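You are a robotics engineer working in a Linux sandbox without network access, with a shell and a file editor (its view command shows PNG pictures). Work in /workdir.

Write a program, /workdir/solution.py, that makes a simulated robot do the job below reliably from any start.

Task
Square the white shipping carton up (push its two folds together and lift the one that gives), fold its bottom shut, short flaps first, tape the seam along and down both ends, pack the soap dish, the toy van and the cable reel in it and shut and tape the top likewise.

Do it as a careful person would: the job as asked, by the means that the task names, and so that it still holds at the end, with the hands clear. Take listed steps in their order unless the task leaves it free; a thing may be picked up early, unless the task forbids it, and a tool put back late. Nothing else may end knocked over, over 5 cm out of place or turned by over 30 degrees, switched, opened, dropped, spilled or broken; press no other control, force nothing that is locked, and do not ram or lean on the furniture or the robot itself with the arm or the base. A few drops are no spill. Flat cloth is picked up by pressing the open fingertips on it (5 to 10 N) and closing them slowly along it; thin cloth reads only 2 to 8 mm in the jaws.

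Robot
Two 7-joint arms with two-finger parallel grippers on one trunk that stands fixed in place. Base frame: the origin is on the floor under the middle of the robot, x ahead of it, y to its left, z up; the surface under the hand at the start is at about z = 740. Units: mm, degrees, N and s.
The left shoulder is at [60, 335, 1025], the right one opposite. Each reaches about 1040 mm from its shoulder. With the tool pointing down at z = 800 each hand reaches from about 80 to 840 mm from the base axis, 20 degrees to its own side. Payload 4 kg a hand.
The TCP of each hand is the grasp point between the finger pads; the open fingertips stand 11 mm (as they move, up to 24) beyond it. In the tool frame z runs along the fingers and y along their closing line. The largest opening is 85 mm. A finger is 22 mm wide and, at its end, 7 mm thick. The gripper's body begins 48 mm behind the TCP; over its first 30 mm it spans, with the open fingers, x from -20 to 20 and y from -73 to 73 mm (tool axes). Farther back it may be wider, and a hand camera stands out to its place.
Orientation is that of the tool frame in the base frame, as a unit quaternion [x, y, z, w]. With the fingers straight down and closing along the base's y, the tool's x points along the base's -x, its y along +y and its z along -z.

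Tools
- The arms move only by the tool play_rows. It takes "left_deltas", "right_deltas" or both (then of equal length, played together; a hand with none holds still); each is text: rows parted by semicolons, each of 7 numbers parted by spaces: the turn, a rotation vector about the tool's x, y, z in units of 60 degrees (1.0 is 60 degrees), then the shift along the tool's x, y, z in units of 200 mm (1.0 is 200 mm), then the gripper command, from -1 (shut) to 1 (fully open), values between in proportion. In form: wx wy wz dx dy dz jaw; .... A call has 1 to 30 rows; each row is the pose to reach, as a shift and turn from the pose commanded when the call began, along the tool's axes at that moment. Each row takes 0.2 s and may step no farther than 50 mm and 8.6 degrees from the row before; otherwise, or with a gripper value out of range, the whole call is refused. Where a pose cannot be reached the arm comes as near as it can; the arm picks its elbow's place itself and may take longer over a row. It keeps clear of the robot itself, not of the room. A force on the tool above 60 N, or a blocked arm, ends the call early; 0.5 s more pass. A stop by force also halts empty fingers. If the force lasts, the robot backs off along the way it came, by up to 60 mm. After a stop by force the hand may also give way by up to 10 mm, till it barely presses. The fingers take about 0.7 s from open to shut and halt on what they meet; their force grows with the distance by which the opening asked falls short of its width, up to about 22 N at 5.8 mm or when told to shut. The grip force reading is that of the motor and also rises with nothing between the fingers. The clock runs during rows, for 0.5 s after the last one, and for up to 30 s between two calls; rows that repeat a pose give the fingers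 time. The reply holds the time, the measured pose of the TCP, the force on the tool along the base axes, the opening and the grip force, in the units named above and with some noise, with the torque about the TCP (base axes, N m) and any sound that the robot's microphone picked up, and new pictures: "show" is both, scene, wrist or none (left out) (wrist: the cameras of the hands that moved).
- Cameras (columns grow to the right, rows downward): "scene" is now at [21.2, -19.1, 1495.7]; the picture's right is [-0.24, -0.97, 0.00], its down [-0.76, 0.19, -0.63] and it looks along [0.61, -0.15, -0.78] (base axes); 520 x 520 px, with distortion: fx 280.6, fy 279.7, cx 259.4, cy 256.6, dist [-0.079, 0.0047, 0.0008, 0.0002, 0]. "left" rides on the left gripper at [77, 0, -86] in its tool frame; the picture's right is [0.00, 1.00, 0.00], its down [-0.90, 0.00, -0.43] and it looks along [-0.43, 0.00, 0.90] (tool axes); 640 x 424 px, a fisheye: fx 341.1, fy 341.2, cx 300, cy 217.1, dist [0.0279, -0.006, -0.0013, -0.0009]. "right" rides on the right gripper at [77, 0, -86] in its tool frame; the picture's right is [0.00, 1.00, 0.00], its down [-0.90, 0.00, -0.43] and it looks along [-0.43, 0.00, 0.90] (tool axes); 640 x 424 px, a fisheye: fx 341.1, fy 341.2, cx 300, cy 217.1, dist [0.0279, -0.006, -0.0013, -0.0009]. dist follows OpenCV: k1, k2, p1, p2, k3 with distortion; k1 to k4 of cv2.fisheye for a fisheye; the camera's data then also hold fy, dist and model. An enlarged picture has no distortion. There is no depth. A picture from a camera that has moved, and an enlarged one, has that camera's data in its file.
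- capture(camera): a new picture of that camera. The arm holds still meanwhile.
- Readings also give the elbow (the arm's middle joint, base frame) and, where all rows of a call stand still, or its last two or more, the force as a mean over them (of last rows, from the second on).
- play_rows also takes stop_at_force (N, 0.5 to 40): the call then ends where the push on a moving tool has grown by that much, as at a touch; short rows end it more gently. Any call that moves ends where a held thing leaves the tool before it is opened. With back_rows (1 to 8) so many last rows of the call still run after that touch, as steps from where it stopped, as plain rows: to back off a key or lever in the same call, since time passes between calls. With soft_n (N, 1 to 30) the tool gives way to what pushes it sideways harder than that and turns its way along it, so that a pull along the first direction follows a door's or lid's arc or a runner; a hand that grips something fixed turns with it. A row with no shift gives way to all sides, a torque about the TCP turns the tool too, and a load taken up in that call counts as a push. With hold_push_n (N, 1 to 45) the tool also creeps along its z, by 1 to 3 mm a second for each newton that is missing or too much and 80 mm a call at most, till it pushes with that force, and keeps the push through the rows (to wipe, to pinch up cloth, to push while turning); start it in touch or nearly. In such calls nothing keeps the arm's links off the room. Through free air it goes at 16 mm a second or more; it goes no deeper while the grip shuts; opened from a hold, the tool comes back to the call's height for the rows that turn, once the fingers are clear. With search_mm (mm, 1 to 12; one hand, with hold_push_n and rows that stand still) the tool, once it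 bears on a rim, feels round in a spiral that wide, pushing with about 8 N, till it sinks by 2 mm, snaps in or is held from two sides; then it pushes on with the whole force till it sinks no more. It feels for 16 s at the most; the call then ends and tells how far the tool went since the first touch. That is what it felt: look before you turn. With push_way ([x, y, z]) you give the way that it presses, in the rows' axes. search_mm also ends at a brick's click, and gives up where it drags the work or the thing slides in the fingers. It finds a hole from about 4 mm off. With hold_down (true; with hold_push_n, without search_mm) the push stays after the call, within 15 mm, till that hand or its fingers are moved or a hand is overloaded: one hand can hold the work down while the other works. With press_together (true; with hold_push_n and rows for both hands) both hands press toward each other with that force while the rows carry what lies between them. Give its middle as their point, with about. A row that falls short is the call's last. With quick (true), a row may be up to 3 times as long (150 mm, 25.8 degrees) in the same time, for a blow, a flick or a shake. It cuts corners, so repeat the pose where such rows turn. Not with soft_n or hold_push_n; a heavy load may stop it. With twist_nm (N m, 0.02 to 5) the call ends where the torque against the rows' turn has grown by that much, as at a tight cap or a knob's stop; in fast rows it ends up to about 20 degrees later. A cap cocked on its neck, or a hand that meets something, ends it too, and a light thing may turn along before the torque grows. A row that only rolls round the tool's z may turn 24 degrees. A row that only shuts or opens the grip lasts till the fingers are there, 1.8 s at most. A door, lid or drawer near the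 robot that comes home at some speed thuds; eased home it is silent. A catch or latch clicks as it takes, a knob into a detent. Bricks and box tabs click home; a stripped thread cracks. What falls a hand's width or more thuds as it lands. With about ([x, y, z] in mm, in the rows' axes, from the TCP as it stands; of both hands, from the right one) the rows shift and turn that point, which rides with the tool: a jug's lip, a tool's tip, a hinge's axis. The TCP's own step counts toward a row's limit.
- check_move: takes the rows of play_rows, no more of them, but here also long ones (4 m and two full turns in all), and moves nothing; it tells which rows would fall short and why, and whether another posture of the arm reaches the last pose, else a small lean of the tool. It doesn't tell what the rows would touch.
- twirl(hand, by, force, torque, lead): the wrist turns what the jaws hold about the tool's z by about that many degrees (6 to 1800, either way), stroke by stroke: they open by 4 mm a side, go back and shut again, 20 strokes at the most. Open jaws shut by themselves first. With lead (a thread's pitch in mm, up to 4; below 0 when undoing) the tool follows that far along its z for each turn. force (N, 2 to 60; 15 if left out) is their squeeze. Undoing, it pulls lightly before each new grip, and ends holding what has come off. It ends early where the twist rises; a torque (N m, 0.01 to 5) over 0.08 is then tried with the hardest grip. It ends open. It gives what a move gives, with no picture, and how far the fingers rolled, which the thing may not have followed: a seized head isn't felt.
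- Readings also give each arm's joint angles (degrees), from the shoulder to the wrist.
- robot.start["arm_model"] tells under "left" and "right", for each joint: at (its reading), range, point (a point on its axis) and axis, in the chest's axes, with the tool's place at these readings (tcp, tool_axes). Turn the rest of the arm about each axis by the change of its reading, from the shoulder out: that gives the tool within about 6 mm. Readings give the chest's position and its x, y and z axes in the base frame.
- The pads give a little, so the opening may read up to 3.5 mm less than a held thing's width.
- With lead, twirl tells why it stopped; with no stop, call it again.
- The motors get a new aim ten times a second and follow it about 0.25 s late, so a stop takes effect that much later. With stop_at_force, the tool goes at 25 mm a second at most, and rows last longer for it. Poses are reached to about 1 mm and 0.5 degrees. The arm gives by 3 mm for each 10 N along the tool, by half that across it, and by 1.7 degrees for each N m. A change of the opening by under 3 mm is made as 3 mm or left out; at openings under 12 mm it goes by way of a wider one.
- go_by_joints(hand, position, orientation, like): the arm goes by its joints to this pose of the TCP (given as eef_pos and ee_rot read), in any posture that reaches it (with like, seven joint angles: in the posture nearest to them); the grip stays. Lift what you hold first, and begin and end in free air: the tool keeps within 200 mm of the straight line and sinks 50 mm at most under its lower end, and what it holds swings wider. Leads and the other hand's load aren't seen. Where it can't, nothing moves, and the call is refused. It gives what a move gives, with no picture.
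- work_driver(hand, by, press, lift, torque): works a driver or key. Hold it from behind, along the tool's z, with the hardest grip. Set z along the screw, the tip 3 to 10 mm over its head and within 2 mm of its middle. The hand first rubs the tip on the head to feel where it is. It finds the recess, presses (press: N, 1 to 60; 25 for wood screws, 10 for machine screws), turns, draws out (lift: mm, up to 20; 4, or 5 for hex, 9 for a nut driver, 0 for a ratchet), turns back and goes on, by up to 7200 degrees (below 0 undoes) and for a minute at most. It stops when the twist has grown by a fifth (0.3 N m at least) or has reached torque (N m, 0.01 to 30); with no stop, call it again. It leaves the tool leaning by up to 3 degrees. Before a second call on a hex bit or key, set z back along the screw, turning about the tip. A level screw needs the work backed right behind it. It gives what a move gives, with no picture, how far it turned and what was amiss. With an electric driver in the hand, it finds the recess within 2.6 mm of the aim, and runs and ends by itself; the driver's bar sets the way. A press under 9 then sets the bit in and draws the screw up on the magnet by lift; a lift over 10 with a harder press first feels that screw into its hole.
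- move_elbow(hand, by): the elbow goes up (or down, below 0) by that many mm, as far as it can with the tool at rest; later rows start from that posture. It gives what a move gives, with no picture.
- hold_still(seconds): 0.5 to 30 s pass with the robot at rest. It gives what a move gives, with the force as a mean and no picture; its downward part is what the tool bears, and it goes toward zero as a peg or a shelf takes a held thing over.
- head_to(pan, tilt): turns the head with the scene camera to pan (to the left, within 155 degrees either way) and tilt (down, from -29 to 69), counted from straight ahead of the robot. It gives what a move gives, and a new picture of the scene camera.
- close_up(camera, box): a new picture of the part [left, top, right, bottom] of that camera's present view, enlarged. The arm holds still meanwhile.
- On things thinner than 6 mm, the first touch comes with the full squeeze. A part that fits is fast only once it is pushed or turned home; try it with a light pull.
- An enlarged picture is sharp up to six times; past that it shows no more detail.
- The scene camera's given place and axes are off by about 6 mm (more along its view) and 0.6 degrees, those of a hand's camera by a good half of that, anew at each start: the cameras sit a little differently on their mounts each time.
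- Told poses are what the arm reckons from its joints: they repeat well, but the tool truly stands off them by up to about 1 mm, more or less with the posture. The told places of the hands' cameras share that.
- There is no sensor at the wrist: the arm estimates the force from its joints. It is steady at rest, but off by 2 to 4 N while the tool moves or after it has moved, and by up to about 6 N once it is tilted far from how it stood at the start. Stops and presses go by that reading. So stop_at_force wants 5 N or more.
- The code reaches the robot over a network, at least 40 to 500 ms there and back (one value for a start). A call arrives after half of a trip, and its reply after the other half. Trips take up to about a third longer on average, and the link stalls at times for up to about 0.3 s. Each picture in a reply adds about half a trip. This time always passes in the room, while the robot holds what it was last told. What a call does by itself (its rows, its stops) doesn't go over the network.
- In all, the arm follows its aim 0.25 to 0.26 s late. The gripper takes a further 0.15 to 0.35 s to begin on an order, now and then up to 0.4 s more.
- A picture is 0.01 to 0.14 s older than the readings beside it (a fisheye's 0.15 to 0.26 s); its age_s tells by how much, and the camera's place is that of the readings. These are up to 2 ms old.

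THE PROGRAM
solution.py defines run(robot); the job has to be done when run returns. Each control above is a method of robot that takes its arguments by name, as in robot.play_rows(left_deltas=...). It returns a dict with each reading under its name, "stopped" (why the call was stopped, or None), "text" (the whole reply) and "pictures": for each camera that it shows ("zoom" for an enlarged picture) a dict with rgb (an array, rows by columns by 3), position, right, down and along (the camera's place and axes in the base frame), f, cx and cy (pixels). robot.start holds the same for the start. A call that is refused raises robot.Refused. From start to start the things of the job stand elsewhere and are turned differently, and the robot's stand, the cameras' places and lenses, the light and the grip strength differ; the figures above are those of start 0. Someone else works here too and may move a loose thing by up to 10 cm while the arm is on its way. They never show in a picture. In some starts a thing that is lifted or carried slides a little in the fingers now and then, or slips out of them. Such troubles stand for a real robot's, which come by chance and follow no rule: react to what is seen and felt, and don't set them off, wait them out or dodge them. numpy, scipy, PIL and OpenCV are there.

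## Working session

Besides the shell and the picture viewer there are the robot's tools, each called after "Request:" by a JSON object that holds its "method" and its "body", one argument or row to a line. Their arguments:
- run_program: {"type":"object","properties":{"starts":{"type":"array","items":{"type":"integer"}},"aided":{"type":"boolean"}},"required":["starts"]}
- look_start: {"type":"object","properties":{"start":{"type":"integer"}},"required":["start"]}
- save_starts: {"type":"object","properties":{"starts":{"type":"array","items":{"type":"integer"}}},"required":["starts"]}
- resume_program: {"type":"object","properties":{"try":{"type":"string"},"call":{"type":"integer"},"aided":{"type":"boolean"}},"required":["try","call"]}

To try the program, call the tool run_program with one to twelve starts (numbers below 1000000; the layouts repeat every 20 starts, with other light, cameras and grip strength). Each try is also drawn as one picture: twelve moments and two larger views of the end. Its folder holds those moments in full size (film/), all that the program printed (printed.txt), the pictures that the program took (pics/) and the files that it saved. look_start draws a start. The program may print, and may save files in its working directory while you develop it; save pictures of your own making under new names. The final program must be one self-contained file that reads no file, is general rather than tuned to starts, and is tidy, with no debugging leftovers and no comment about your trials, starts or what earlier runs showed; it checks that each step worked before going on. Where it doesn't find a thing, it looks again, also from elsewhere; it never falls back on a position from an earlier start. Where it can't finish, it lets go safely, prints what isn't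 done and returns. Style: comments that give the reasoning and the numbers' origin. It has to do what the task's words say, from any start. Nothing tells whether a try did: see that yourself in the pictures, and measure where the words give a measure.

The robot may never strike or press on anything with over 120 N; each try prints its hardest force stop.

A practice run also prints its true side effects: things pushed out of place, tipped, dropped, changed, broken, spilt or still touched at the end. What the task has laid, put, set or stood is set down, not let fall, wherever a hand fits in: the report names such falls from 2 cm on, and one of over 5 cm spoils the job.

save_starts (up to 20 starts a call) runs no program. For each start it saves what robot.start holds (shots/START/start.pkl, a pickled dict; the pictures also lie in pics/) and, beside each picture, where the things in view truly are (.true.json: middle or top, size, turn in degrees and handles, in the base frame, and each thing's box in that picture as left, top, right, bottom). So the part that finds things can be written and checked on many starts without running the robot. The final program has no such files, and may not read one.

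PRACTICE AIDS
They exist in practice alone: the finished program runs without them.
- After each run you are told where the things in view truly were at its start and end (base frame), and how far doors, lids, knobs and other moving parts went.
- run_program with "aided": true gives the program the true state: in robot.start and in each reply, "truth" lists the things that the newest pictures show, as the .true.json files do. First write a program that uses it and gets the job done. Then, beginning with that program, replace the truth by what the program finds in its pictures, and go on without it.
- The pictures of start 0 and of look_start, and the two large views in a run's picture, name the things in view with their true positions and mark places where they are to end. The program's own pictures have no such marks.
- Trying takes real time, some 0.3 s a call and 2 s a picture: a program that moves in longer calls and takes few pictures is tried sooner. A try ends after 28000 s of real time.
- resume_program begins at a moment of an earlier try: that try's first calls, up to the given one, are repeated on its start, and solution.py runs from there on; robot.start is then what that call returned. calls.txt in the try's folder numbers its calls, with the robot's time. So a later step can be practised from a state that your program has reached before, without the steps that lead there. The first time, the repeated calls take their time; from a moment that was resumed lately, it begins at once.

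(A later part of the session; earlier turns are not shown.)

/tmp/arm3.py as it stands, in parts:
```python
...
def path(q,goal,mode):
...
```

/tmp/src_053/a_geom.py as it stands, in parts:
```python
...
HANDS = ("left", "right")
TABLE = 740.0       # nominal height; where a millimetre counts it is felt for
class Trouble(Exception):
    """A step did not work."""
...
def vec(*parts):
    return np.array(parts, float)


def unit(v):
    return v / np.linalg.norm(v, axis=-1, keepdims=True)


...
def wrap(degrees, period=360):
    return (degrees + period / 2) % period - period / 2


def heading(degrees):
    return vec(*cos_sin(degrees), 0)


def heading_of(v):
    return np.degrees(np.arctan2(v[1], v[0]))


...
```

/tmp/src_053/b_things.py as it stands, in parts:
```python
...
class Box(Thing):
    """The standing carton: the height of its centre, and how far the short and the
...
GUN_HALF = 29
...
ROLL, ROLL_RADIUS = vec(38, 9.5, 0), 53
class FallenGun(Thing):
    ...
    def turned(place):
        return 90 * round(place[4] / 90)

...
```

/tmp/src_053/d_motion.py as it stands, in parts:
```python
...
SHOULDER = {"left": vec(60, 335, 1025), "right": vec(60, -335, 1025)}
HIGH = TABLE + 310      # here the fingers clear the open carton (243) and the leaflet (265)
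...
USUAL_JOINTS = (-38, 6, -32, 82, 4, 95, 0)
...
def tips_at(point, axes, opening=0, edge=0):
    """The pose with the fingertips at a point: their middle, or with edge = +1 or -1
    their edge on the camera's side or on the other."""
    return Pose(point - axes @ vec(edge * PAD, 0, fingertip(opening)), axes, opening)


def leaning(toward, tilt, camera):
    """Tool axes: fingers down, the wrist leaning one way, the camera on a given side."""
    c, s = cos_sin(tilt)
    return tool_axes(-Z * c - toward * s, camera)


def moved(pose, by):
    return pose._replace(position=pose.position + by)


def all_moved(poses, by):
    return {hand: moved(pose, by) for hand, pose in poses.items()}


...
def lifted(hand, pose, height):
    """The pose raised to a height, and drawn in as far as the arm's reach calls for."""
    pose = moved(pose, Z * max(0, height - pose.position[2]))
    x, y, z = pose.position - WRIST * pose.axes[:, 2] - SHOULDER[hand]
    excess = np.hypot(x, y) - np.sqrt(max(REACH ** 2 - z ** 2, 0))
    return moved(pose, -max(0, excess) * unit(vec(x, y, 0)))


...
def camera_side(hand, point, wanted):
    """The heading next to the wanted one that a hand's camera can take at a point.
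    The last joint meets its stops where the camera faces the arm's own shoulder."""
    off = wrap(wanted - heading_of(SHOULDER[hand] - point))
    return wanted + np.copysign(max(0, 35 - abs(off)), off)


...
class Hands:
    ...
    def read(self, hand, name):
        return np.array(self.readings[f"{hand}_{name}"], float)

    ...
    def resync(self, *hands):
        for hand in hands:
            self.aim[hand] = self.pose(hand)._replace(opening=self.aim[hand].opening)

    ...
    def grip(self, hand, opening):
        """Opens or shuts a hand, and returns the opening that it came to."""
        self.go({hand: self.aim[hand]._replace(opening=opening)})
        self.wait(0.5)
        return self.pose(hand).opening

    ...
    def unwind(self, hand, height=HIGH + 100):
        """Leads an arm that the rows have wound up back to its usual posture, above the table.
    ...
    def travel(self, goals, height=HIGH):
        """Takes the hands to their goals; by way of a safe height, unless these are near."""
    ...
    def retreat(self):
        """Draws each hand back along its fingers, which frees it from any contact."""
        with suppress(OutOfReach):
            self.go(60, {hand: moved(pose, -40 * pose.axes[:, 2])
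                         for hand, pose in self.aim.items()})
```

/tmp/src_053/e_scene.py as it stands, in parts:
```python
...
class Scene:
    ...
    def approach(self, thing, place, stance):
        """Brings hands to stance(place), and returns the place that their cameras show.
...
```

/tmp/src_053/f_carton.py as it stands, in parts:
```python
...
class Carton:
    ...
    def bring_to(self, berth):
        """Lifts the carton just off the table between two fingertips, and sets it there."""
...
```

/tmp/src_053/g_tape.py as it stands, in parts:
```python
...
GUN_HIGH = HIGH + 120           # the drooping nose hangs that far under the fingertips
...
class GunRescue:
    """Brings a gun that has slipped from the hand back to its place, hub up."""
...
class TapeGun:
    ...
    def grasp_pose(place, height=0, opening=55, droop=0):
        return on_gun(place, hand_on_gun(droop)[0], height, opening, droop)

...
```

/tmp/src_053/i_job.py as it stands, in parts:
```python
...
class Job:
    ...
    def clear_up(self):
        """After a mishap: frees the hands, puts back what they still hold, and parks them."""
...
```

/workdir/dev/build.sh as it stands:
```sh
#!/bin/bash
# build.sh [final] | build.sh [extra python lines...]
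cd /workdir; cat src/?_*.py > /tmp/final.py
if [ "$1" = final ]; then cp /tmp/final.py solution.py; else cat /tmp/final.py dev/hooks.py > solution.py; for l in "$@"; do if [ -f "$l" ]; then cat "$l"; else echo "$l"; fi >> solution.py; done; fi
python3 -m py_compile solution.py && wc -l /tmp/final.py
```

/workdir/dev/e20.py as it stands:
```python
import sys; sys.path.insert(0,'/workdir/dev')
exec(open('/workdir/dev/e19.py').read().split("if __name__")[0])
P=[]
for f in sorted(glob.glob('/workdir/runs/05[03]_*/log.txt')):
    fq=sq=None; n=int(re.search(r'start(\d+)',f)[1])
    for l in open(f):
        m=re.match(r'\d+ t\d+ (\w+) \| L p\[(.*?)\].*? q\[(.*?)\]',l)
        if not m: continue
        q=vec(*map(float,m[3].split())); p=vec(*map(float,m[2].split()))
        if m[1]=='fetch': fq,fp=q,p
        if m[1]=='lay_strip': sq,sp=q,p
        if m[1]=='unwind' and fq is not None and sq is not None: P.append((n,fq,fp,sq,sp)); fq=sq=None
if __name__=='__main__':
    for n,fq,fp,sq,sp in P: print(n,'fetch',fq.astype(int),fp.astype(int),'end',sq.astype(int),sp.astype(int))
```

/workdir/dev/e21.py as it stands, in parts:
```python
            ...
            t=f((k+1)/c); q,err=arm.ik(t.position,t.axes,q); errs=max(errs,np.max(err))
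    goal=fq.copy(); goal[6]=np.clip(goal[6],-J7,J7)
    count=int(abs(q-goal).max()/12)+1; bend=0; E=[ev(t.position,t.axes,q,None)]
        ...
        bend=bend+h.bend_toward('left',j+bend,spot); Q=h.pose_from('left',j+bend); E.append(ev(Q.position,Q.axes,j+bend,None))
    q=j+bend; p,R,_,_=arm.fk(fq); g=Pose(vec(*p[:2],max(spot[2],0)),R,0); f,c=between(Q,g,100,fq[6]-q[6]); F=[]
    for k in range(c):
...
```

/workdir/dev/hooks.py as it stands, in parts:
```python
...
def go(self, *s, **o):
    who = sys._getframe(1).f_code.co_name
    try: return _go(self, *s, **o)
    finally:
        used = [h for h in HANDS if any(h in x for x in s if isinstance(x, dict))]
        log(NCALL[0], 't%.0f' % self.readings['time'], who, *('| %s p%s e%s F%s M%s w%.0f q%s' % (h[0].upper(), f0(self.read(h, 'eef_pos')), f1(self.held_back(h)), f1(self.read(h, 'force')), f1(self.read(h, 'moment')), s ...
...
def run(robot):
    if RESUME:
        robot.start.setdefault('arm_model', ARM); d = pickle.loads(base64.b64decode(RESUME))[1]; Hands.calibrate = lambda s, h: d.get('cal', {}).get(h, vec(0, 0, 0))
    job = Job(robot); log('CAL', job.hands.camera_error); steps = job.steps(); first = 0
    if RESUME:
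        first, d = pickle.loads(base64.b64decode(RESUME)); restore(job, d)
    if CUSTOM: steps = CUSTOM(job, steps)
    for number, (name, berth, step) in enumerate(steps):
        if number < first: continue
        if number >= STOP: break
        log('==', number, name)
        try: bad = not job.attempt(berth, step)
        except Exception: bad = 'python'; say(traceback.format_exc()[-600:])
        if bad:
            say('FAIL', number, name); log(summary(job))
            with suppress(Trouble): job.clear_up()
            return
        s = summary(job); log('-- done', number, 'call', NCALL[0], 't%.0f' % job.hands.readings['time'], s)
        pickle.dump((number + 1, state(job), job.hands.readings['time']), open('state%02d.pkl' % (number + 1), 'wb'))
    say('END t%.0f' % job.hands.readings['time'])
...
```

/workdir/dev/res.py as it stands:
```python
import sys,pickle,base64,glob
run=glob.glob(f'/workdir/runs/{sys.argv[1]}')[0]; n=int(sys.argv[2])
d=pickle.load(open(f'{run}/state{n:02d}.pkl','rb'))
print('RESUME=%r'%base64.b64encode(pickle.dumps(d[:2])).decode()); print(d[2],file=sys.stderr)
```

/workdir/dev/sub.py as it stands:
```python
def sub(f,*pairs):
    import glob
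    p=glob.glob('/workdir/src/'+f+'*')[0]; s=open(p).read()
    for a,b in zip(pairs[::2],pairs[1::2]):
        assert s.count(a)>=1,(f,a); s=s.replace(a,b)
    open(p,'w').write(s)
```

```bash
cd /workdir && sed -e "s/goal=fq.copy(); goal\[6\]=np.clip(goal\[6\],-J7,J7)/goal=vec(*eval(os.environ['G']))/" -e "s/q=j+bend; p,R,_,_=arm.fk(fq); g=Pose(vec(\*p\[:2\],max(spot\[2\],0)),R,0);/q=j+bend; Q=Q._replace(position=vec(*Q.position[:2],1110)); q,_=arm.ik(Q.position,Q.axes,q); p,R,_,_=arm.fk(fq); g=Pose(vec(*p[:2],1110),R,0);/" dev/e21.py > dev/e23.py
G="(-25,20,-15,105,5,55,0)" python3 dev/e23.py "(480,470,1020)" 0 v | cut -c1-150
for g in "(-25,20,-15,105,5,55,0)" "(-40,25,-30,100,10,55,0)" "(-20,10,0,105,0,65,0)" "(-38,6,-32,105,4,70,0)" "(-20,10,0,105,0,55,0)"; do echo "$g: $(G=$g python3 dev/e23.py "(480,470,1020)" 0 | tail -2 | tr '\n' ' ')"; done
```

```text
low leaf cart wrist ownarm comx comy -comy -comz jlim j4 j6
60 10 0 [  80  175  113  434  184  321  401 -473 -328   86   34   48] [221 999 167 551] [-30  15 -15 101   5  55   0]
60 14 0 [  81  145  125  292  199  407  411 -482 -355   10    8   45] [214 999 169 524] [-31   9 -15 103   5  55   0]
61 10 0 [  81  175  113  435  178  316  398 -467 -331   85   35   46] [220 161  70 534] [-30  15 -15 101   5  55   0]
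61 12 0 [  78  114  123  288  199  387  427 -474 -214   29    9   39] [216 153  70 522] [-31   9 -15 105   5  55   0]
63 10 0 [  80  174  113  426  184  322  402 -475 -326   87   33   49] [221 999  77 552] [-30  15 -15 101   5  55   0]
63 14 0 [  81  149  126  290  199  411  410 -490 -352    9    7   48] [210 999  78 525] [-31   9 -15 102   5  55   0]
64 10 0 [  81  178  119  450  196  334  407 -471 -319   77   38   48] [214 151  68 522] [-30  13 -15 101   5  55   0]
64 11 0 [  81  172  113  385  121  277  361 -457 -353   79   25   34] [222 145  68 521] [-30  16 -15 101   5  55   0]
65 10 0 [  80  177  116  441  198  334  408 -472 -317   83   36   50] [217 999  78 547] [-30  14 -15 101   5  55   0]
65 13 0 [  76   92  122  267  192  388  426 -477 -238   54    4   16] [216 999  73 524] [-31   9 -15 105   5  55   0]
66 11 0 [  81  179  123  459  200  339  401 -466 -315   65   39   47] [213 999 121 531] [-30  11 -15 100   5  55   0]
66 13 0 [  74  102  124  276  199  396  429 -472 -225   46    6   26] [216 999 123 523] [-31   9 -15 104   5  55   0]
67 10 0 [  80  175  113  432  179  317  400 -468 -329   86   34   47] [220 106  83 552] [-30  15 -15 101   5  55   0]
67 14 0 [  80  148  126  290  199  410  411 -489 -353    8    7   48] [210 110  84 526] [-31   9 -15 102   5  55   0]
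68 10 0 [  80  172  111  424  174  313  394 -470 -331   86   33   47] [224 129 157 553] [-30  16 -15 101   5  55   0]
68 14 0 [  80  149  125  293  199  408  412 -486 -353    8    8   46] [214 135 149 524] [-31   9 -15 103   5  55   0]
69 10 0 [  80  175  113  433  184  322  402 -474 -327   86   34   48] [220 190  69 550] [-30  15 -15 101   5  55   0]
69 14 0 [  80  148  126  290  199  410  411 -489 -353    8    7   48] [210 188  66 525] [-31   9 -15 102   5  55   0]
70 10 0 [  80  177  116  442  200  336  409 -472 -315   83   36   51] [216 206  58 530] [-30  14 -15 101   5  55   0]
70 14 0 [  80  146  125  291  199  409  413 -490 -346   10    7   46] [211 217  57 523] [-31   9 -15 102   5  55   0]
71 10 0 [  81  177  115  440  200  336  406 -472 -315   84   35   51] [217 999  83 543] [-30  14 -15 101   5  55   0]
71 12 0 [  78  112  123  286  199  385  426 -473 -218   32    8   37] [216 999  81 522] [-31   9 -15 105   5  55   0]
72 10 0 [  81  173  112  419  178  316  398 -470 -328   87   32   49] [223 159  76 520] [-30  16 -15 101   5  55   0]
72 14 0 [  81  147  127  290  199  414  410 -489 -344   10    7   50] [209 148  75 522] [-31   9 -15 102   5  55   0]
73 11 0 [  81  179  123  461  200  340  401 -465 -315   63   40   46] [213 181  98 532] [-30  11 -15 100   5  55   0]
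73 12 0 [  78  116  123  288  199  386  427 -474 -213   27    9   40] [218 173 112 521] [-31   9 -15 105   5  55   0]
74 10 0 [  80  174  112  424  185  324  402 -475 -325   88   32   50] [221 153  96 553] [-30  16 -15 101   5  55   0]
74 12 0 [  77  112  123  285  199  391  427 -472 -218   37    8   37] [215 161  98 523] [-31   9 -15 105   5  55   0]
75 10 0 [  80  170  110  423  167  311  387 -475 -334   85   32   45] [226 236 170 558] [-30  17 -15 101   5  55   0]
75 13 0 [  81  132  124  288  199  398  419 -510 -350   17    7   44] [215 227 172 523] [-31   8 -15 104   5  55   0]
76 10 0 [  80  179  119  451  200  339  408 -470 -315   74   38   49] [216 138 120 512] [-30  12 -15 101   5  55   0]
76 11 0 [  99  179  116  393   66  218  332 -440 -374   73   27   23] [219 141 115 509] [-30  14 -15 101   5  55   0]
76 13 0 [  77   90  122  268  191  386  426 -479 -238   53    4   16] [219 145 124 507] [-31   9 -15 105   5  55   0]
77 10 0 [  81  175  113  430  193  329  405 -473 -321   88   34   51] [220 189  98 550] [-30  15 -15 101   5  55   0]
77 13 0 [  73   94  123  267  194  398  425 -468 -228   56    4   19] [213 188  98 525] [-31   9 -15 104   5  55   0]
78 10 0 [  80  173  112  423  179  317  399 -470 -329   87   32   49] [223 124 125 546] [-30  16 -15 101   5  55   0]
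78 10 0 [  82  171  111  413  144  281  374 -467 -350   80   31   36] [225 126 126 547] [-30  17 -15 101   5  55   0]
79 10 0 [  81  178  117  446  194  332  406 -472 -321   80   37   48] [218 211 162 519] [-30  13 -15 101   5  55   0]
79 14 0 [  81  152  125  291  199  409  409 -485 -357    7    7   47] [213 198 159 520] [-31   9 -15 102   5  55   0]
80 9 0 [  81  180  124  474  194  409  430 -439 -225   67   44   18] [213 999 166 537] [-30  11 -15 100   5  55   0]
80 12 0 [  81  104  121  280  199  374  422 -485 -239   40    7   28] [221 999 173 520] [-31   8 -15 107   5  55   0]
81 10 0 [  81  179  120  451  200  339  408 -469 -314   74   38   49] [213 161  70 534] [-30  12 -15 100   5  55   0]
81 13 0 [  80  127  124  286  199  393  423 -520 -350   17    6   42] [213 164  71 520] [-31   8 -15 104   5  55   0]
82 10 0 [  81  178  117  447  194  333  405 -471 -321   78   37   48] [215 153  96 538] [-30  13 -15 101   5  55   0]
83 10 0 [  80  173  112  421  175  313  397 -470 -330   87   32   48] [223 999  77 554] [-30  16 -15 101   5  55   0]
83 14 0 [  81  147  127  290  199  415  411 -488 -340   11    7   49] [209 999  78 526] [-31   9 -15 102   5  55   0]
min [  73   90  110  267   66  218  332 -520 -374    7    4   16] [ 209  106   57  507  183  356  299 -569 -322    3   52   26]
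med [  80  172  120  416  199  339  408 -472 -326   70   31   47]
(-25,20,-15,105,5,55,0): min [  73   90  110  267   66  218  332 -520 -374    7    4   16] [ 209  106   57  507  183  356  299 -569 -322    3   52   26] med [  80  172  120  416  199  339  408 -472 -326   70   31   47] 
(-40,25,-30,100,10,55,0): min [  73   90  113  270   63  218  329 -527 -380    7    5   16] [ 210  106   56  507  183  362  298 -569 -322    3   52   23] med [  80  173  127  403  195  335  408 -479 -326   70   29   47] 
(-20,10,0,105,0,65,0): min [  74   95  111  267   54  196  331 -510 -386    7    4   16] [ 226  107   62  507  179  344  299 -569 -320    3   52   27] med [  80  174  116  426  192  327  403 -465 -334   70   33   47] 
(-38,6,-32,105,4,70,0): min [  74   96  106  272    0  156  326 -521 -380    7    5   16] [ 225  106   64  507  154  336  295 -569 -325    3   52   21] med [  80  172  118  402  183  311  399 -471 -353   70   29   47] 
(-20,10,0,105,0,55,0): min [  74   90  110  263   87  227  325 -494 -384    7    3   16] [ 209  106   57  507  183  357  300 -569 -323    3   51   27] med [  80  177  116  417  199  338  405 -466 -325   70   31   47] 
```

```bash
cd /workdir && python3 - <<'E'
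import sys; sys.path.insert(0,'dev')
from sub import sub
sub('d','''USUAL_JOINTS = (-38, 6, -32, 82, 4, 95, 0)
''','''USUAL_JOINTS = (-38, 6, -32, 82, 4, 95, 0)
LOW_JOINTS = (-25, 20, -15, 105, 5, 55, 0)      # likewise, with the hand low over the table
''',
'''        high over the carton; shoulder and elbow keep it over the table's side instead.
        """
        with suppress(OutOfReach):
            self.go(240, {hand: lifted(hand, self.aim[hand], height)})
        start, bend = self.read(hand, "joint angles"), 0
        count = int(abs(start - USUAL_JOINTS).max() / 12) + 1
        aside = vec(520, np.copysign(430, SHOULDER[hand][1]), height)
        for joints in np.linspace(start, USUAL_JOINTS, count + 1)[1:]:
''','''        high over the carton; shoulder and elbow keep it low over the table's side instead.
        """
        aside = vec(500, np.copysign(470, SHOULDER[hand][1]), TABLE + 280)
        up = lifted(hand, self.aim[hand], height)
        way, end = [up.position], USUAL_JOINTS
        if hand in self.laden:
            way, end = [*way, vec(*aside[:2], up.position[2]), aside], LOW_JOINTS
        with suppress(OutOfReach):
            self.go(240, *({hand: up._replace(position=point)} for point in way))
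        start, bend = self.read(hand, "joint angles"), 0
        for joints in np.linspace(start, end, int(abs(start - end).max() / 12) + 2)[1:]:
''')
sub('g','''def take_handle(hands, pose):
    hands.travel(all_moved(pose, 70 * Z))
    if hands.go(pose, stop_at_force=12) or not 18 < hands.grip("left", 0) < 26:     # it reads 22
''','''def come_down(hands, pose):
    """Gently, from above the carton's height. Returns whether the hand met something."""
    hands.travel(all_moved(pose, 190 * Z))
    return hands.go(pose, stop_at_force=12)


def take_handle(hands, pose):
    if come_down(hands, pose) or not 18 < hands.grip("left", 0) < 26:       # it reads 22
''',
'''        for _ in range(8):
            seen = self.scene.approach(self.gun,''','''        def off(spot):
            return np.linalg.norm(spot[:2] - place[:2])

        for _ in range(10):
            seen = self.scene.approach(self.gun,''',
'''            if self.gun.turned(seen) % 180:
                self.topple(seen[:3])
            elif np.linalg.norm(place[:2] - goal[:2]) > 25 or abs(wrap(place[2] - goal[2])) > 10:
''','''            if min(off(self.LANE), off(home)) > 70:
                self.slide(seen, vec(*(self.LANE - place)[:2], 0))
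            elif self.gun.turned(seen) % 180:
                self.topple(seen[:3])
            elif off(goal) > 25 or abs(wrap(place[2] - goal[2])) > 10:
''',
'''    def topple(self, place):''','''    def slide(self, seen, shift):
        """Beside the carton or the leaflet there is no room for the open hand. So a shut
        one, leaning away toward the lane, presses on the roll and draws the gun there."""
        hands, on_rim = self.hands, self.gun.turned(seen) % 180
        top = vec(*seen[:2], TABLE + 2 * (ROLL_RADIUS if on_rim else GUN_HALF))
        camera = heading(camera_side("left", top, heading_of(shift)))
        lean = min(25, np.linalg.norm(shift) / 8)
        touch = tips_at(top, leaning(unit(shift), lean, camera), edge=1)
        met = come_down(hands, {"left": moved(touch, -20 * Z)})
        if not met or hands.aim["left"].position[2] > touch.position[2] + 15:
            raise Trouble("the fingers did not come down on the tape gun's roll")
        pressed = moved(hands.aim["left"], -7 * Z)      # about 11 N
        hands.go(20, {"left": pressed})
        hands.go({"left": moved(pressed, shift)}, stop_at_force=20)
        hands.retreat()

    def topple(self, place):''',
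'''        self.hands.travel(all_moved(start, 90 * Z))
        self.hands.go(start, end, stop_at_force=12)
''','''        if not come_down(self.hands, start):
            self.hands.go(end, stop_at_force=12)
''',
'''        hands.unwind("left", GUN_HIGH + 60)     # taping leaves the wrist turned over
        hands.travel(self.grasp_pose(self.home, 25, 0, self.droop), GUN_HIGH)
''','''        hands.unwind("left", GUN_HIGH)      # taping leaves the wrist turned over
        hands.travel(self.grasp_pose(self.home, 25, 0, self.droop), HIGH + 60)
''',
'''    # ------------------------------------------------------------ laying tape
''','''    def recover(self):
        """After a mishap, with both hands free: it may have slipped out and lie anywhere."""
        if not self.at_home:
            GunRescue(self.hands, self.scene).bring_to(self.home)
            self.at_home = True

    # ------------------------------------------------------------ laying tape
''')
sub('i','''    def clear_up(self):
        """After a mishap: frees the hands, puts back what they still hold, and parks them."""''','''    def free_hands(self):
        """After a mishap: draws the hands back, puts back what they hold, and parks them."""''',
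'''        if not self.gun.at_home:
            GunRescue(hands, self.scene).bring_to(self.gun.home)
            self.gun.at_home = True
''','',
'''                    self.clear_up()
''','''                    self.free_hands()
                    self.gun.recover()
''','job.clear_up()','job.free_hands()')
E
sed -i 's/job.clear_up()/job.free_hands()/' dev/hooks.py; grep -n clear_up dev/*.py src/*.py
cat > dev/dropped3.py <<'E'
def CUSTOM(job, steps):
    h = job.hands
    for hand in HANDS: h.resync(hand)
    h.aim['left'] = h.aim['left']._replace(opening=0); h.laden = {'left'}; job.gun.at_home = False
    job.gun.strips = 1; job.carton.shape = Box(job.carton.shape.centre, 90, 90)
    tape, n = job.gun.tape, [0]
    def f():
        n[0] += 1
        if n[0] == 1: raise Trouble('dropped')
        tape()
    return [(a, b, f if 'tape' in a else c) for a, b, c in steps]
E
dev/build.sh "$(python3 dev/res.py 053_start82 5)" dev/dropped3.py "STOP=6"
```

```text
dev/dropped.py:6:        job.clear_up()
1699 /tmp/final.py205.6
```

Request:
{"method": "resume_program", "body": {
  "try": "053_start82",
  "call": 153
}}

```text
start 82: the program ran to its end; ended at 575 s after 72 calls; force stops 0; side effects: none; picture: runs/054_start82/film.png
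truly, at the start (base frame, mm): white shipping carton middle [351.0, 183.0, 742.0], turned -80.0 degrees; soap dish middle [599.0, -202.0, 760.0], turned -105.0 degrees; white shipping carton inside top [307.0, 175.0, 813.0], turned -80.0 degrees; toy van middle [517.0, -181.0, 767.0], turned -105.0 degrees; cable reel middle [445.0, -162.0, 764.0], turned -105.0 degrees; white shipping carton left top flap middle [427.0, 227.0, 748.0], turned to 0.0 degrees (shut 90.0, open 0.0); carton leaflet middle [696.0, 157.0, 873.0], turned -90.0 degrees; white shipping carton front top flap middle [436.0, 198.0, 742.0], turned to 0.0 degrees (shut 90.0, open 0.0); picking board middle [517.0, -181.0, 744.0], turned -105.0 degrees; white shipping carton left wall middle [346.0, 212.0, 748.0], turned to 2.0 degrees (shut 90.0, open 0.0); blue tape gun middle [414.0, 535.0, 769.0], turned 7.0 degrees; white shipping carton back wall middle [375.0, 45.0, 751.0], turned to 178.0 degrees (shut 90.0, open 0.0); white shipping carton back top flap middle [460.0, 60.0, 751.0], turned to 0.0 degrees (shut 90.0, open 0.0); white shipping carton back bottom flap middle [290.0, 30.0, 751.0], turned to 0.0 degrees (shut 90.0, open 0.0); white shipping carton left bottom flap middle [265.0, 198.0, 748.0], turned to 0.0 degrees (shut 90.0, open 0.0); white shipping carton front bottom flap middle [266.0, 168.0, 742.0], turned to 0.0 degrees (shut 90.0, open 0.0)
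truly, at the end (base frame, mm): white shipping carton middle [345.0, 114.0, 861.0], turned -138.0 degrees; soap dish middle [599.0, -202.0, 760.0], turned -105.0 degrees; white shipping carton inside top [393.0, 60.0, 906.0], turned -138.0 degrees; toy van middle [517.0, -181.0, 767.0], turned -105.0 degrees; cable reel middle [445.0, -162.0, 764.0], turned -105.0 degrees; white shipping carton left bottom flap middle [439.0, 104.0, 908.0], turned to 90.0 degrees (shut 90.0, open 0.0); white shipping carton right bottom flap middle [343.0, 13.0, 908.0], turned to 90.5 degrees (shut 90.0, open 0.0); white shipping carton left wall middle [466.0, 126.0, 861.0], turned to 87.2 degrees (shut 90.0, open 0.0); white shipping carton right wall middle [315.0, -10.0, 861.0], turned to 87.2 degrees (shut 90.0, open 0.0); white shipping carton front bottom flap middle [369.0, 87.0, 912.0], turned to 90.3 degrees (shut 90.0, open 0.0); white shipping carton back bottom flap middle [412.0, 29.0, 912.0], turned to 90.3 degrees (shut 90.0, open 0.0); white shipping carton back wall middle [436.0, 3.0, 861.0], turned to 92.8 degrees (shut 90.0, open 0.0); white shipping carton left top flap middle [466.0, 126.0, 779.0], turned to 0.0 degrees (shut 90.0, open 0.0); white shipping carton right top flap middle [315.0, -10.0, 779.0], turned to -0.0 degrees (shut 90.0, open 0.0); carton leaflet middle [696.0, 157.0, 873.0], turned -90.0 degrees; white shipping carton front top flap middle [345.0, 113.0, 775.0], turned to 1.2 degrees (shut 90.0, open 0.0)
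truly, parts that move: white shipping carton left top flap turns from 90 (shut) to 0 (open) degrees: 0 at the start, 0 to 0 on the way, 0 at the end; white shipping carton front top flap turns from 90 (shut) to 0 (open) degrees: 0 at the start, 0 to 1.5 on the way, 1.2 at the end; white shipping carton left wall turns from 90 (shut) to 0 (open) degrees: 2 at the start, 2 to 135 on the way, 87.2 at the end; white shipping carton back wall turns from 90 (shut) to 0 (open) degrees: 178 at the start, 45 to 178 on the way, 92.8 at the end; white shipping carton back top flap turns from 90 (shut) to 0 (open) degrees: 0 at the start, -0.1 to 1.3 on the way, 1.3 at the end; white shipping carton back bottom flap turns from 90 (shut) to 0 (open) degrees: 0 at the start, 0 to 90.4 on the way, 90.3 at the end; white shipping carton left bottom flap turns from 90 (shut) to 0 (open) degrees: 0 at the start, 0 to 145.6 on the way, 90 at the end; white shipping carton front bottom flap turns from 90 (shut) to 0 (open) degrees: 0 at the start, 0 to 90.4 on the way, 90.3 at the end
Trouble: dropped
END t574
```

```bash
cd /workdir && cut -c1-230 runs/054_start82/log.txt
```

```text
CAL {'left': array([ 3.7, -1.3, -0.1]), 'right': array([-1. ,  1. , -4.7]), 'scene': array([0., 0., 0.])}
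== 5 tape the bottom
!! TROUBLE 0 <module>:74 run:1787 attempt:1683 f:1806 dropped
1 t354 grip | L p[485 362 1252] e[0.0 0.3 -0.4] F[-1.3 0.5 -1.0] M[-0.3 -0.1 0.1] w0 q[73 -32 70 90 -8 64 22]
3 t358 retreat | L p[463 384 1277] e[-0.2 0.1 -0.5] F[-0.7 -0.7 -1.3] M[-0.3 0.0 -0.1] w0 q[69 -32 68 86 -8 71 22] | R p[391 -390 1191] e[-0.2 0.6 -0.4] F[0.3 1.0 1.2] M[-0.1 -0.1 0.2] w0 q[-20 6 -12 74 2 102 2]
4 t359 travel | R p[390 -391 1151] e[0.5 -0.1 0.3] F[1.2 0.3 1.0] M[-0.2 -0.1 0.1] w0 q[-21 5 -12 82 2 95 2]
5 t362 travel | L p[389 391 1151] e[-0.0 0.2 0.1] F[0.1 1.6 -0.2] M[-0.5 0.3 -0.2] w0 q[103 -10 102 84 11 96 -6]
6 t363 unwind | L p[389 391 1151] e[0.1 0.2 0.3] F[0.0 1.6 -0.3] M[-0.5 0.2 -0.2] w0 q[103 -10 102 84 11 96 -6]
7 t365 JOINTS left [385 392 1164] [91 -9 90 84 10 96 -6]
8 t366 JOINTS left [382 392 1175] [76 -6 79 84 8 95 -4]
9 t368 JOINTS left [379 390 1182] [69 -7 70 84 10 96 -5]
10 t369 JOINTS left [378 388 1187] [54 -5 56 83 8 96 -4]
11 t371 JOINTS left [378 386 1187] [48 -4 50 83 8 96 -4]
12 t372 JOINTS left [379 384 1186] [36 -2 38 83 8 96 -3]
13 t374 JOINTS left [381 383 1181] [36 -1 38 83 7 96 -3]
14 t376 JOINTS left [384 383 1174] [35 0 39 83 6 95 -2]
15 t379 JOINTS left [385 383 1168] [6 2 10 83 6 95 -1]
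16 t381 JOINTS left [387 385 1161] [-11 3 -6 82 5 95 -1]
17 t382 JOINTS left [389 388 1155] [-26 4 -20 82 5 95 -0]
18 t384 JOINTS left [389 391 1151] [-37 6 -30 82 4 95 0]
19 t385 travel | L p[389 391 1151] e[0.1 -0.3 0.3] F[-0.1 0.5 -0.4] M[-0.2 0.0 -0.0] w0 q[-37 6 -30 82 4 95 0] | R p[389 -391 1151] e[0.2 0.2 0.1] F[-0.7 1.3 0.3] M[-0.2 -0.1 0.0] w0 q[-21 5 -12 82 2 95 2]
  GUN None
  LOC 1 tape gun 1 guess [470 380 0] seen [367.4 154.1 47.0 0.0 0.0] 0.85
23 t417 travel | L p[407 154 1120] e[-0.4 -0.6 -0.4] F[-1.3 0.1 -1.7] M[-0.1 -0.1 0.2] w85 q[-7 15 -45 80 10 89 -38]
  GUN None
  LOC 2 tape gun 1 guess [367 154 47 0 0] seen [370.4 158.0 46.3 0.0 0.0] 0.75
26 t423 travel | L p[370 158 994] e[-0.1 0.1 -0.1] F[-2.3 1.1 0.1] M[-0.2 -0.2 0.2] w0 q[-18 12 -30 112 -22 60 -80]
   TEXT 27 stopped in row 5 (left hand): the force on the tool changed by as much as was asked; the commanded pose now lies on the row's line, as far along as the tool got
27 t431 come_down | L p[370 158 824] e[0.0 0.0 0.0] F[-3.0 0.8 -0.1] M[-0.2 -0.2 0.4] w0 q[-15 34 -30 126 -20 26 -72]
28 t432 slide | L p[371 158 824] e[0.5 0.0 6.9] F[-4.6 1.2 17.5] M[-0.2 -0.1 0.5] w0 q[-15 34 -30 126 -20 26 -72]
29 t446 slide | L p[431 490 824] e[2.0 0.2 6.9] F[-1.3 -0.1 15.3] M[0.1 -0.3 0.2] w0 q[-49 44 -20 96 -5 59 -44]
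30 t448 retreat | L p[433 506 854] e[0.8 -0.3 -0.1] F[-2.2 1.2 -0.7] M[-0.3 -0.2 0.0] w0 q[-50 42 -20 93 -6 65 -44] | R p[391 -390 1191] e[0.7 0.4 0.4] F[-0.8 0.8 -0.8] M[0.0 -0.1 0.1] w0 q[-20 6 -12 74 2 102 2]
31 t452 travel | L p[390 391 1150] e[0.7 0.0 -0.7] F[-1.0 1.8 -2.8] M[-0.3 -0.1 -0.0] w0 q[-44 7 -39 82 5 95 -1] | R p[389 -391 1151] e[0.2 -0.2 0.0] F[-0.4 0.5 -0.3] M[0.0 -0.2 0.1] w0 q[-20 5 -12 82 2 95 3]
  GUN None
  LOC 3 tape gun 1 guess [470 380 0] seen [425.4 478.5 50.8 0.0 0.0] 0.77
35 t481 travel | L p[466 479 1118] e[0.1 0.4 -1.6] F[-2.3 1.0 -1.6] M[-0.3 -0.2 -0.2] w85 q[-46 20 -39 73 13 91 9]
  GUN None
  LOC 4 tape gun 1 guess [425 478 51 0 0] seen [432.3 489.8 51.3 0.0 0.0] 0.78
38 t486 travel | L p[376 376 958] e[-0.1 -0.8 -1.1] F[-1.1 0.6 -0.7] M[-0.3 0.0 0.0] w55 q[-39 11 -36 115 8 57 -51]
39 t494 come_down | L p[376 377 768] e[-0.1 -0.2 -1.1] F[-0.4 1.3 -1.5] M[-0.3 0.0 -0.0] w55 q[-21 34 -17 130 30 20 -73]
40 t497 grip | L p[376 377 768] e[-0.1 -0.1 -0.7] F[-1.1 1.0 0.1] M[-0.2 -0.1 -0.1] w22 q[-22 34 -17 130 30 20 -73]
42 t505 lead | L p[328 496 768] e[0.5 -0.1 -0.8] F[-1.5 -0.1 -0.9] M[-0.1 0.1 -0.0] w22 q[-54 37 -30 130 48 25 -24]
43 t507 grip | L p[328 495 768] e[0.4 -0.2 -0.8] F[-1.0 0.5 -1.0] M[-0.1 -0.1 -0.1] w55 q[-54 37 -30 130 48 24 -24]
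45 t510 retreat | L p[328 495 808] e[1.1 -0.2 -0.6] F[-0.3 1.3 -1.8] M[-0.3 0.1 0.0] w55 q[-61 32 -39 129 39 31 -16] | R p[391 -391 1191] e[0.0 -0.3 0.1] F[-1.2 1.7 0.2] M[-0.2 -0.2 0.1] w0 q[-20 6 -11 74 2 102 2]
46 t513 travel | L p[389 391 1150] e[-0.0 0.4 -0.4] F[-1.8 0.9 -0.8] M[-0.2 -0.0 -0.1] w55 q[-65 12 -68 82 12 96 -9] | R p[389 -391 1151] e[-0.1 0.1 0.2] F[-0.2 0.1 0.4] M[0.0 -0.1 0.0] w0 q[-20 5 -11 82 2 95 3]
47 t514 unwind | L p[389 391 1150] e[-0.1 0.1 -0.5] F[-1.7 0.6 -0.8] M[-0.1 -0.1 -0.1] w55 q[-65 12 -68 82 12 96 -9]
48 t515 JOINTS left [389 390 1147] [-57 10 -58 82 9 95 -6]
49 t516 JOINTS left [390 390 1146] [-53 9 -53 82 8 96 -5]
50 t518 JOINTS left [390 390 1147] [-43 7 -38 82 5 95 -2]
51 t519 JOINTS left [389 390 1151] [-38 6 -32 82 4 95 -0]
  GUN None
  LOC 5 tape gun 1 guess [470 380 0] seen [439.4 525.9 7.3 0.0 0.0] 0.77
55 t548 travel | L p[479 526 1120] e[-0.3 0.5 -0.5] F[-1.7 0.4 -0.7] M[-0.3 -0.1 0.1] w85 q[-41 23 -27 66 10 93 17]
  GUN None
  LOC 6 tape gun 1 guess [439 526 7 0 0] seen [445.5 540.0 8.3 0.0 0.0] 0.77
58 t553 travel | L p[498 158 1036] e[-0.3 -0.0 -0.1] F[-1.3 1.5 -1.8] M[-0.5 0.0 -0.0] w0 q[-2 33 -26 70 -2 89 -62] | R p[281 -38 1036] e[-0.1 -0.5 -0.0] F[1.2 0.5 1.1] M[-0.1 0.1 0.1] w0 q[6 -2 -47 113 2 51 -13]
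  LOC 7 Box 121.5 90 90 2 guess [390 60 42] seen [428.6 31.7 33.9] 0.65
62 t557 travel | L p[550 114 1037] e[-0.4 0.1 0.8] F[-1.9 1.3 -0.5] M[-0.2 0.1 0.1] w0 q[6 44 -25 50 1 99 -60] | R p[307 -50 1036] e[0.1 -0.4 -0.2] F[1.4 0.3 1.2] M[0.1 0.2 0.2] w0 q[5 -1 -47 112 6 51 -21]
  LOC 8 Box 121.5 90 90 2 guess [429 32 34] seen [426.3 32.2 35.2] 0.68
66 t561 bring_to | L p[542 113 906] e[0.0 -0.6 -0.3] F[-2.9 1.1 -0.8] M[-0.2 -0.3 0.1] w0 q[4 47 -25 68 3 78 -59] | R p[311 -49 906] e[0.2 0.1 -0.2] F[0.8 0.5 0.8] M[-0.0 0.1 0.2] w0 q[18 15 -41 127 36 29 -51]
67 t563 squeeze | L p[525 103 906] e[3.7 4.2 -0.1] F[3.8 5.4 -0.5] M[-0.1 -0.3 0.1] w0 q[5 45 -25 72 2 75 -61] | R p[328 -37 906] e[-3.4 -2.2 -0.2] F[-8.5 -4.7 5.3] M[-0.1 -0.2 0.1] w0 q[18 18 -40 124 36 30 -50]
68 t568 bring_to | L p[499 158 966] e[0.6 0.1 0.3] F[-1.1 1.0 -0.3] M[-0.0 -0.1 0.0] w0 q[-3 36 -26 78 -1 78 -62] | R p[281 -38 966] e[-0.0 0.0 -0.0] F[1.7 1.1 -0.2] M[-0.1 0.2 0.0] w0 q[6 6 -54 122 17 38 -29]
69 t573 travel | L p[502 161 1041] e[-0.0 0.2 0.0] F[-2.4 2.0 -2.5] M[-0.4 -0.3 0.1] w85 q[-1 31 -25 70 -1 88 -63] | R p[276 -42 1042] e[-0.6 0.1 0.3] F[-0.1 0.3 0.8] M[-0.1 -0.1 0.1] w85 q[12 -1 -42 110 3 56 140]
  LOC 9 Box 121.5 90 90 2 guess [390 60 42] seen [392.1 59.0 43.1] 0.71
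-- done 5 call 72 t574 
END t574
```

View /workdir/runs/054_start82/film.png

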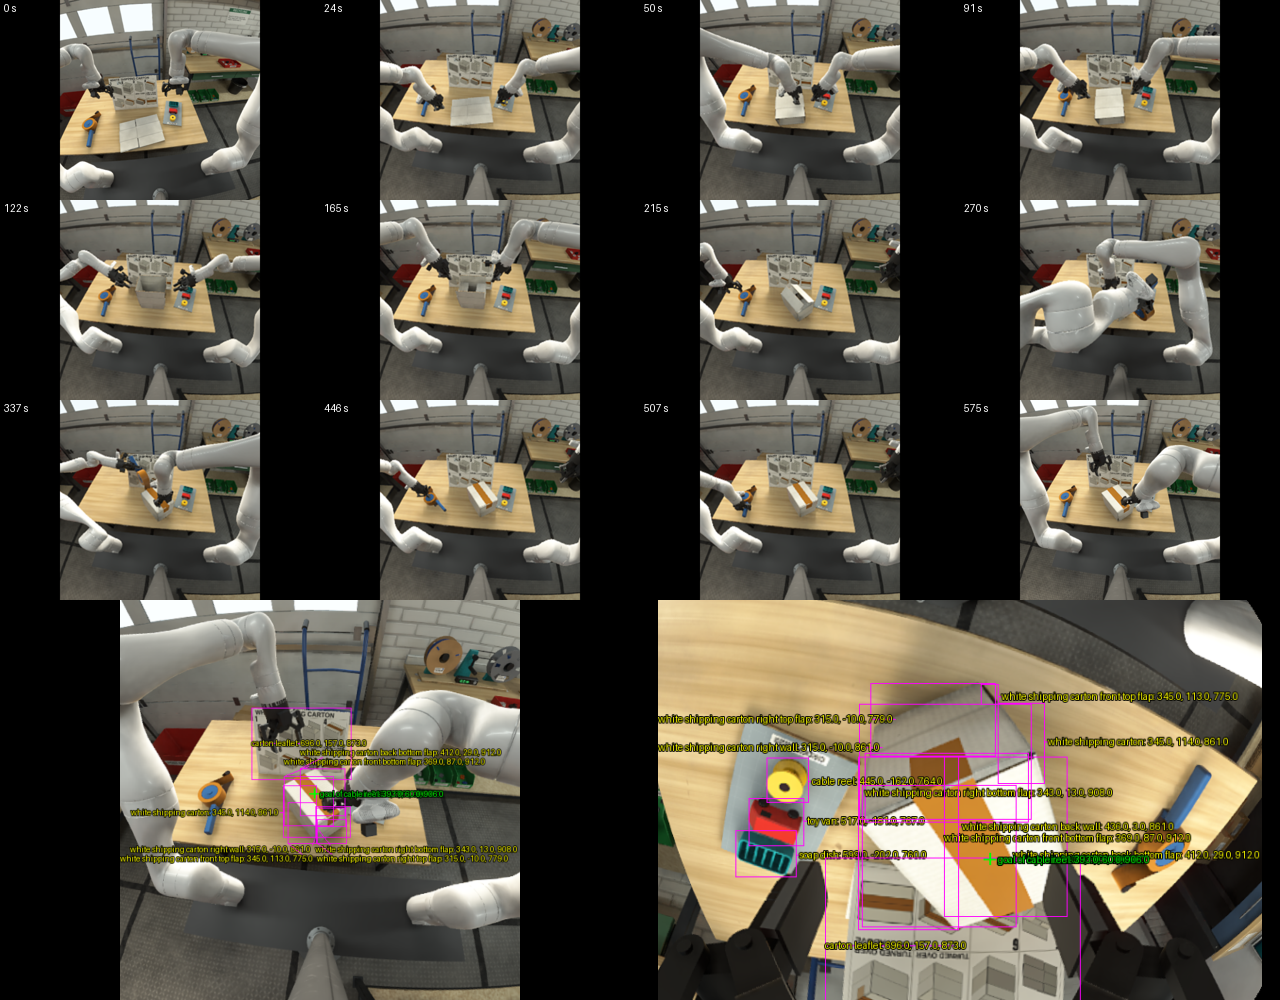

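```bash
cd /workdir && dev/build.sh "$(python3 dev/res.py 053_start78 14)" dev/dropped3.py
```

```text
1699 /tmp/final.py
703.6
```

Request:
{"method": "resume_program", "body": {
  "try": "053_start78",
  "call": 389
}}

```text
start 78: the program ran to its end; ended at 1087 s after 61 calls; force stops 0; side effects: none; picture: runs/055_start78/film.png
truly, at the start (base frame, mm): soap dish middle [522.0, -303.0, 760.0], turned 94.0 degrees; white shipping carton inside top [375.0, 133.0, 813.0], turned -102.0 degrees; toy van middle [607.0, -297.0, 767.0], turned 94.0 degrees; cable reel middle [681.0, -292.0, 764.0], turned 94.0 degrees; white shipping carton left wall middle [425.0, 153.0, 748.0], turned to 2.0 degrees (shut 90.0, open 0.0); white shipping carton left top flap middle [505.0, 136.0, 748.0], turned to 0.0 degrees (shut 90.0, open 0.0); white shipping carton front top flap middle [503.0, 106.0, 742.0], turned to 0.0 degrees (shut 90.0, open 0.0); white shipping carton left bottom flap middle [344.0, 170.0, 748.0], turned to 0.0 degrees (shut 90.0, open 0.0); picking board middle [607.0, -297.0, 744.0], turned 94.0 degrees; white shipping carton front bottom flap middle [334.0, 142.0, 742.0], turned to 0.0 degrees (shut 90.0, open 0.0); white shipping carton back wall middle [389.0, -13.0, 751.0], turned to 178.0 degrees (shut 90.0, open 0.0); white shipping carton back top flap middle [474.0, -31.0, 751.0], turned to 0.0 degrees (shut 90.0, open 0.0); white shipping carton back bottom flap middle [305.0, 5.0, 751.0], turned to 0.0 degrees (shut 90.0, open 0.0); white shipping carton right wall middle [383.0, -43.0, 744.0], turned to 2.0 degrees (shut 90.0, open 0.0); white shipping carton right top flap middle [464.0, -60.0, 744.0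], turned to -0.0 degrees (shut 90.0, open 0.0); blue tape gun middle [476.0, 334.0, 769.0], turned -4.0 degrees
truly, at the end (base frame, mm): white shipping carton middle [462.0, 9.0, 792.0], turned -137.0 degrees; blue tape gun middle [476.0, 333.0, 769.0], turned -4.0 degrees; white shipping carton left top flap middle [461.0, 105.0, 839.0], turned to 90.2 degrees (shut 90.0, open 0.0); white shipping carton back top flap middle [385.0, 85.0, 843.0], turned to 90.3 degrees (shut 90.0, open 0.0)
truly, parts that move: white shipping carton left wall turns from 90 (shut) to 0 (open) degrees: 2 at the start, 2 to 135 on the way, 88 at the end; white shipping carton left top flap turns from 90 (shut) to 0 (open) degrees: 0 at the start, 0 to 149.3 on the way, 90.2 at the end; white shipping carton front top flap turns from 90 (shut) to 0 (open) degrees: 0 at the start, -75.8 to 90.4 on the way, 90.3 at the end; white shipping carton left bottom flap turns from 90 (shut) to 0 (open) degrees: 0 at the start, 0 to 151.5 on the way, 89.7 at the end; white shipping carton front bottom flap turns from 90 (shut) to 0 (open) degrees: 0 at the start, 0 to 90.4 on the way, 90 at the end; white shipping carton back wall turns from 90 (shut) to 0 (open) degrees: 178 at the start, 45 to 178 on the way, 92 at the end; white shipping carton back top flap turns from 90 (shut) to 0 (open) degrees: 0 at the start, -74.6 to 90.3 on the way, 90.3 at the end; white shipping carton back bottom flap turns from 90 (shut) to 0 (open) degrees: 0 at the start, 0 to 90.4 on the way, 90 at the end
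Trouble: dropped
END t1086
```

```bash
cd /workdir && cp -r src /tmp/src_055 && dev/build.sh
```

```text
1699 /tmp/final.py
```

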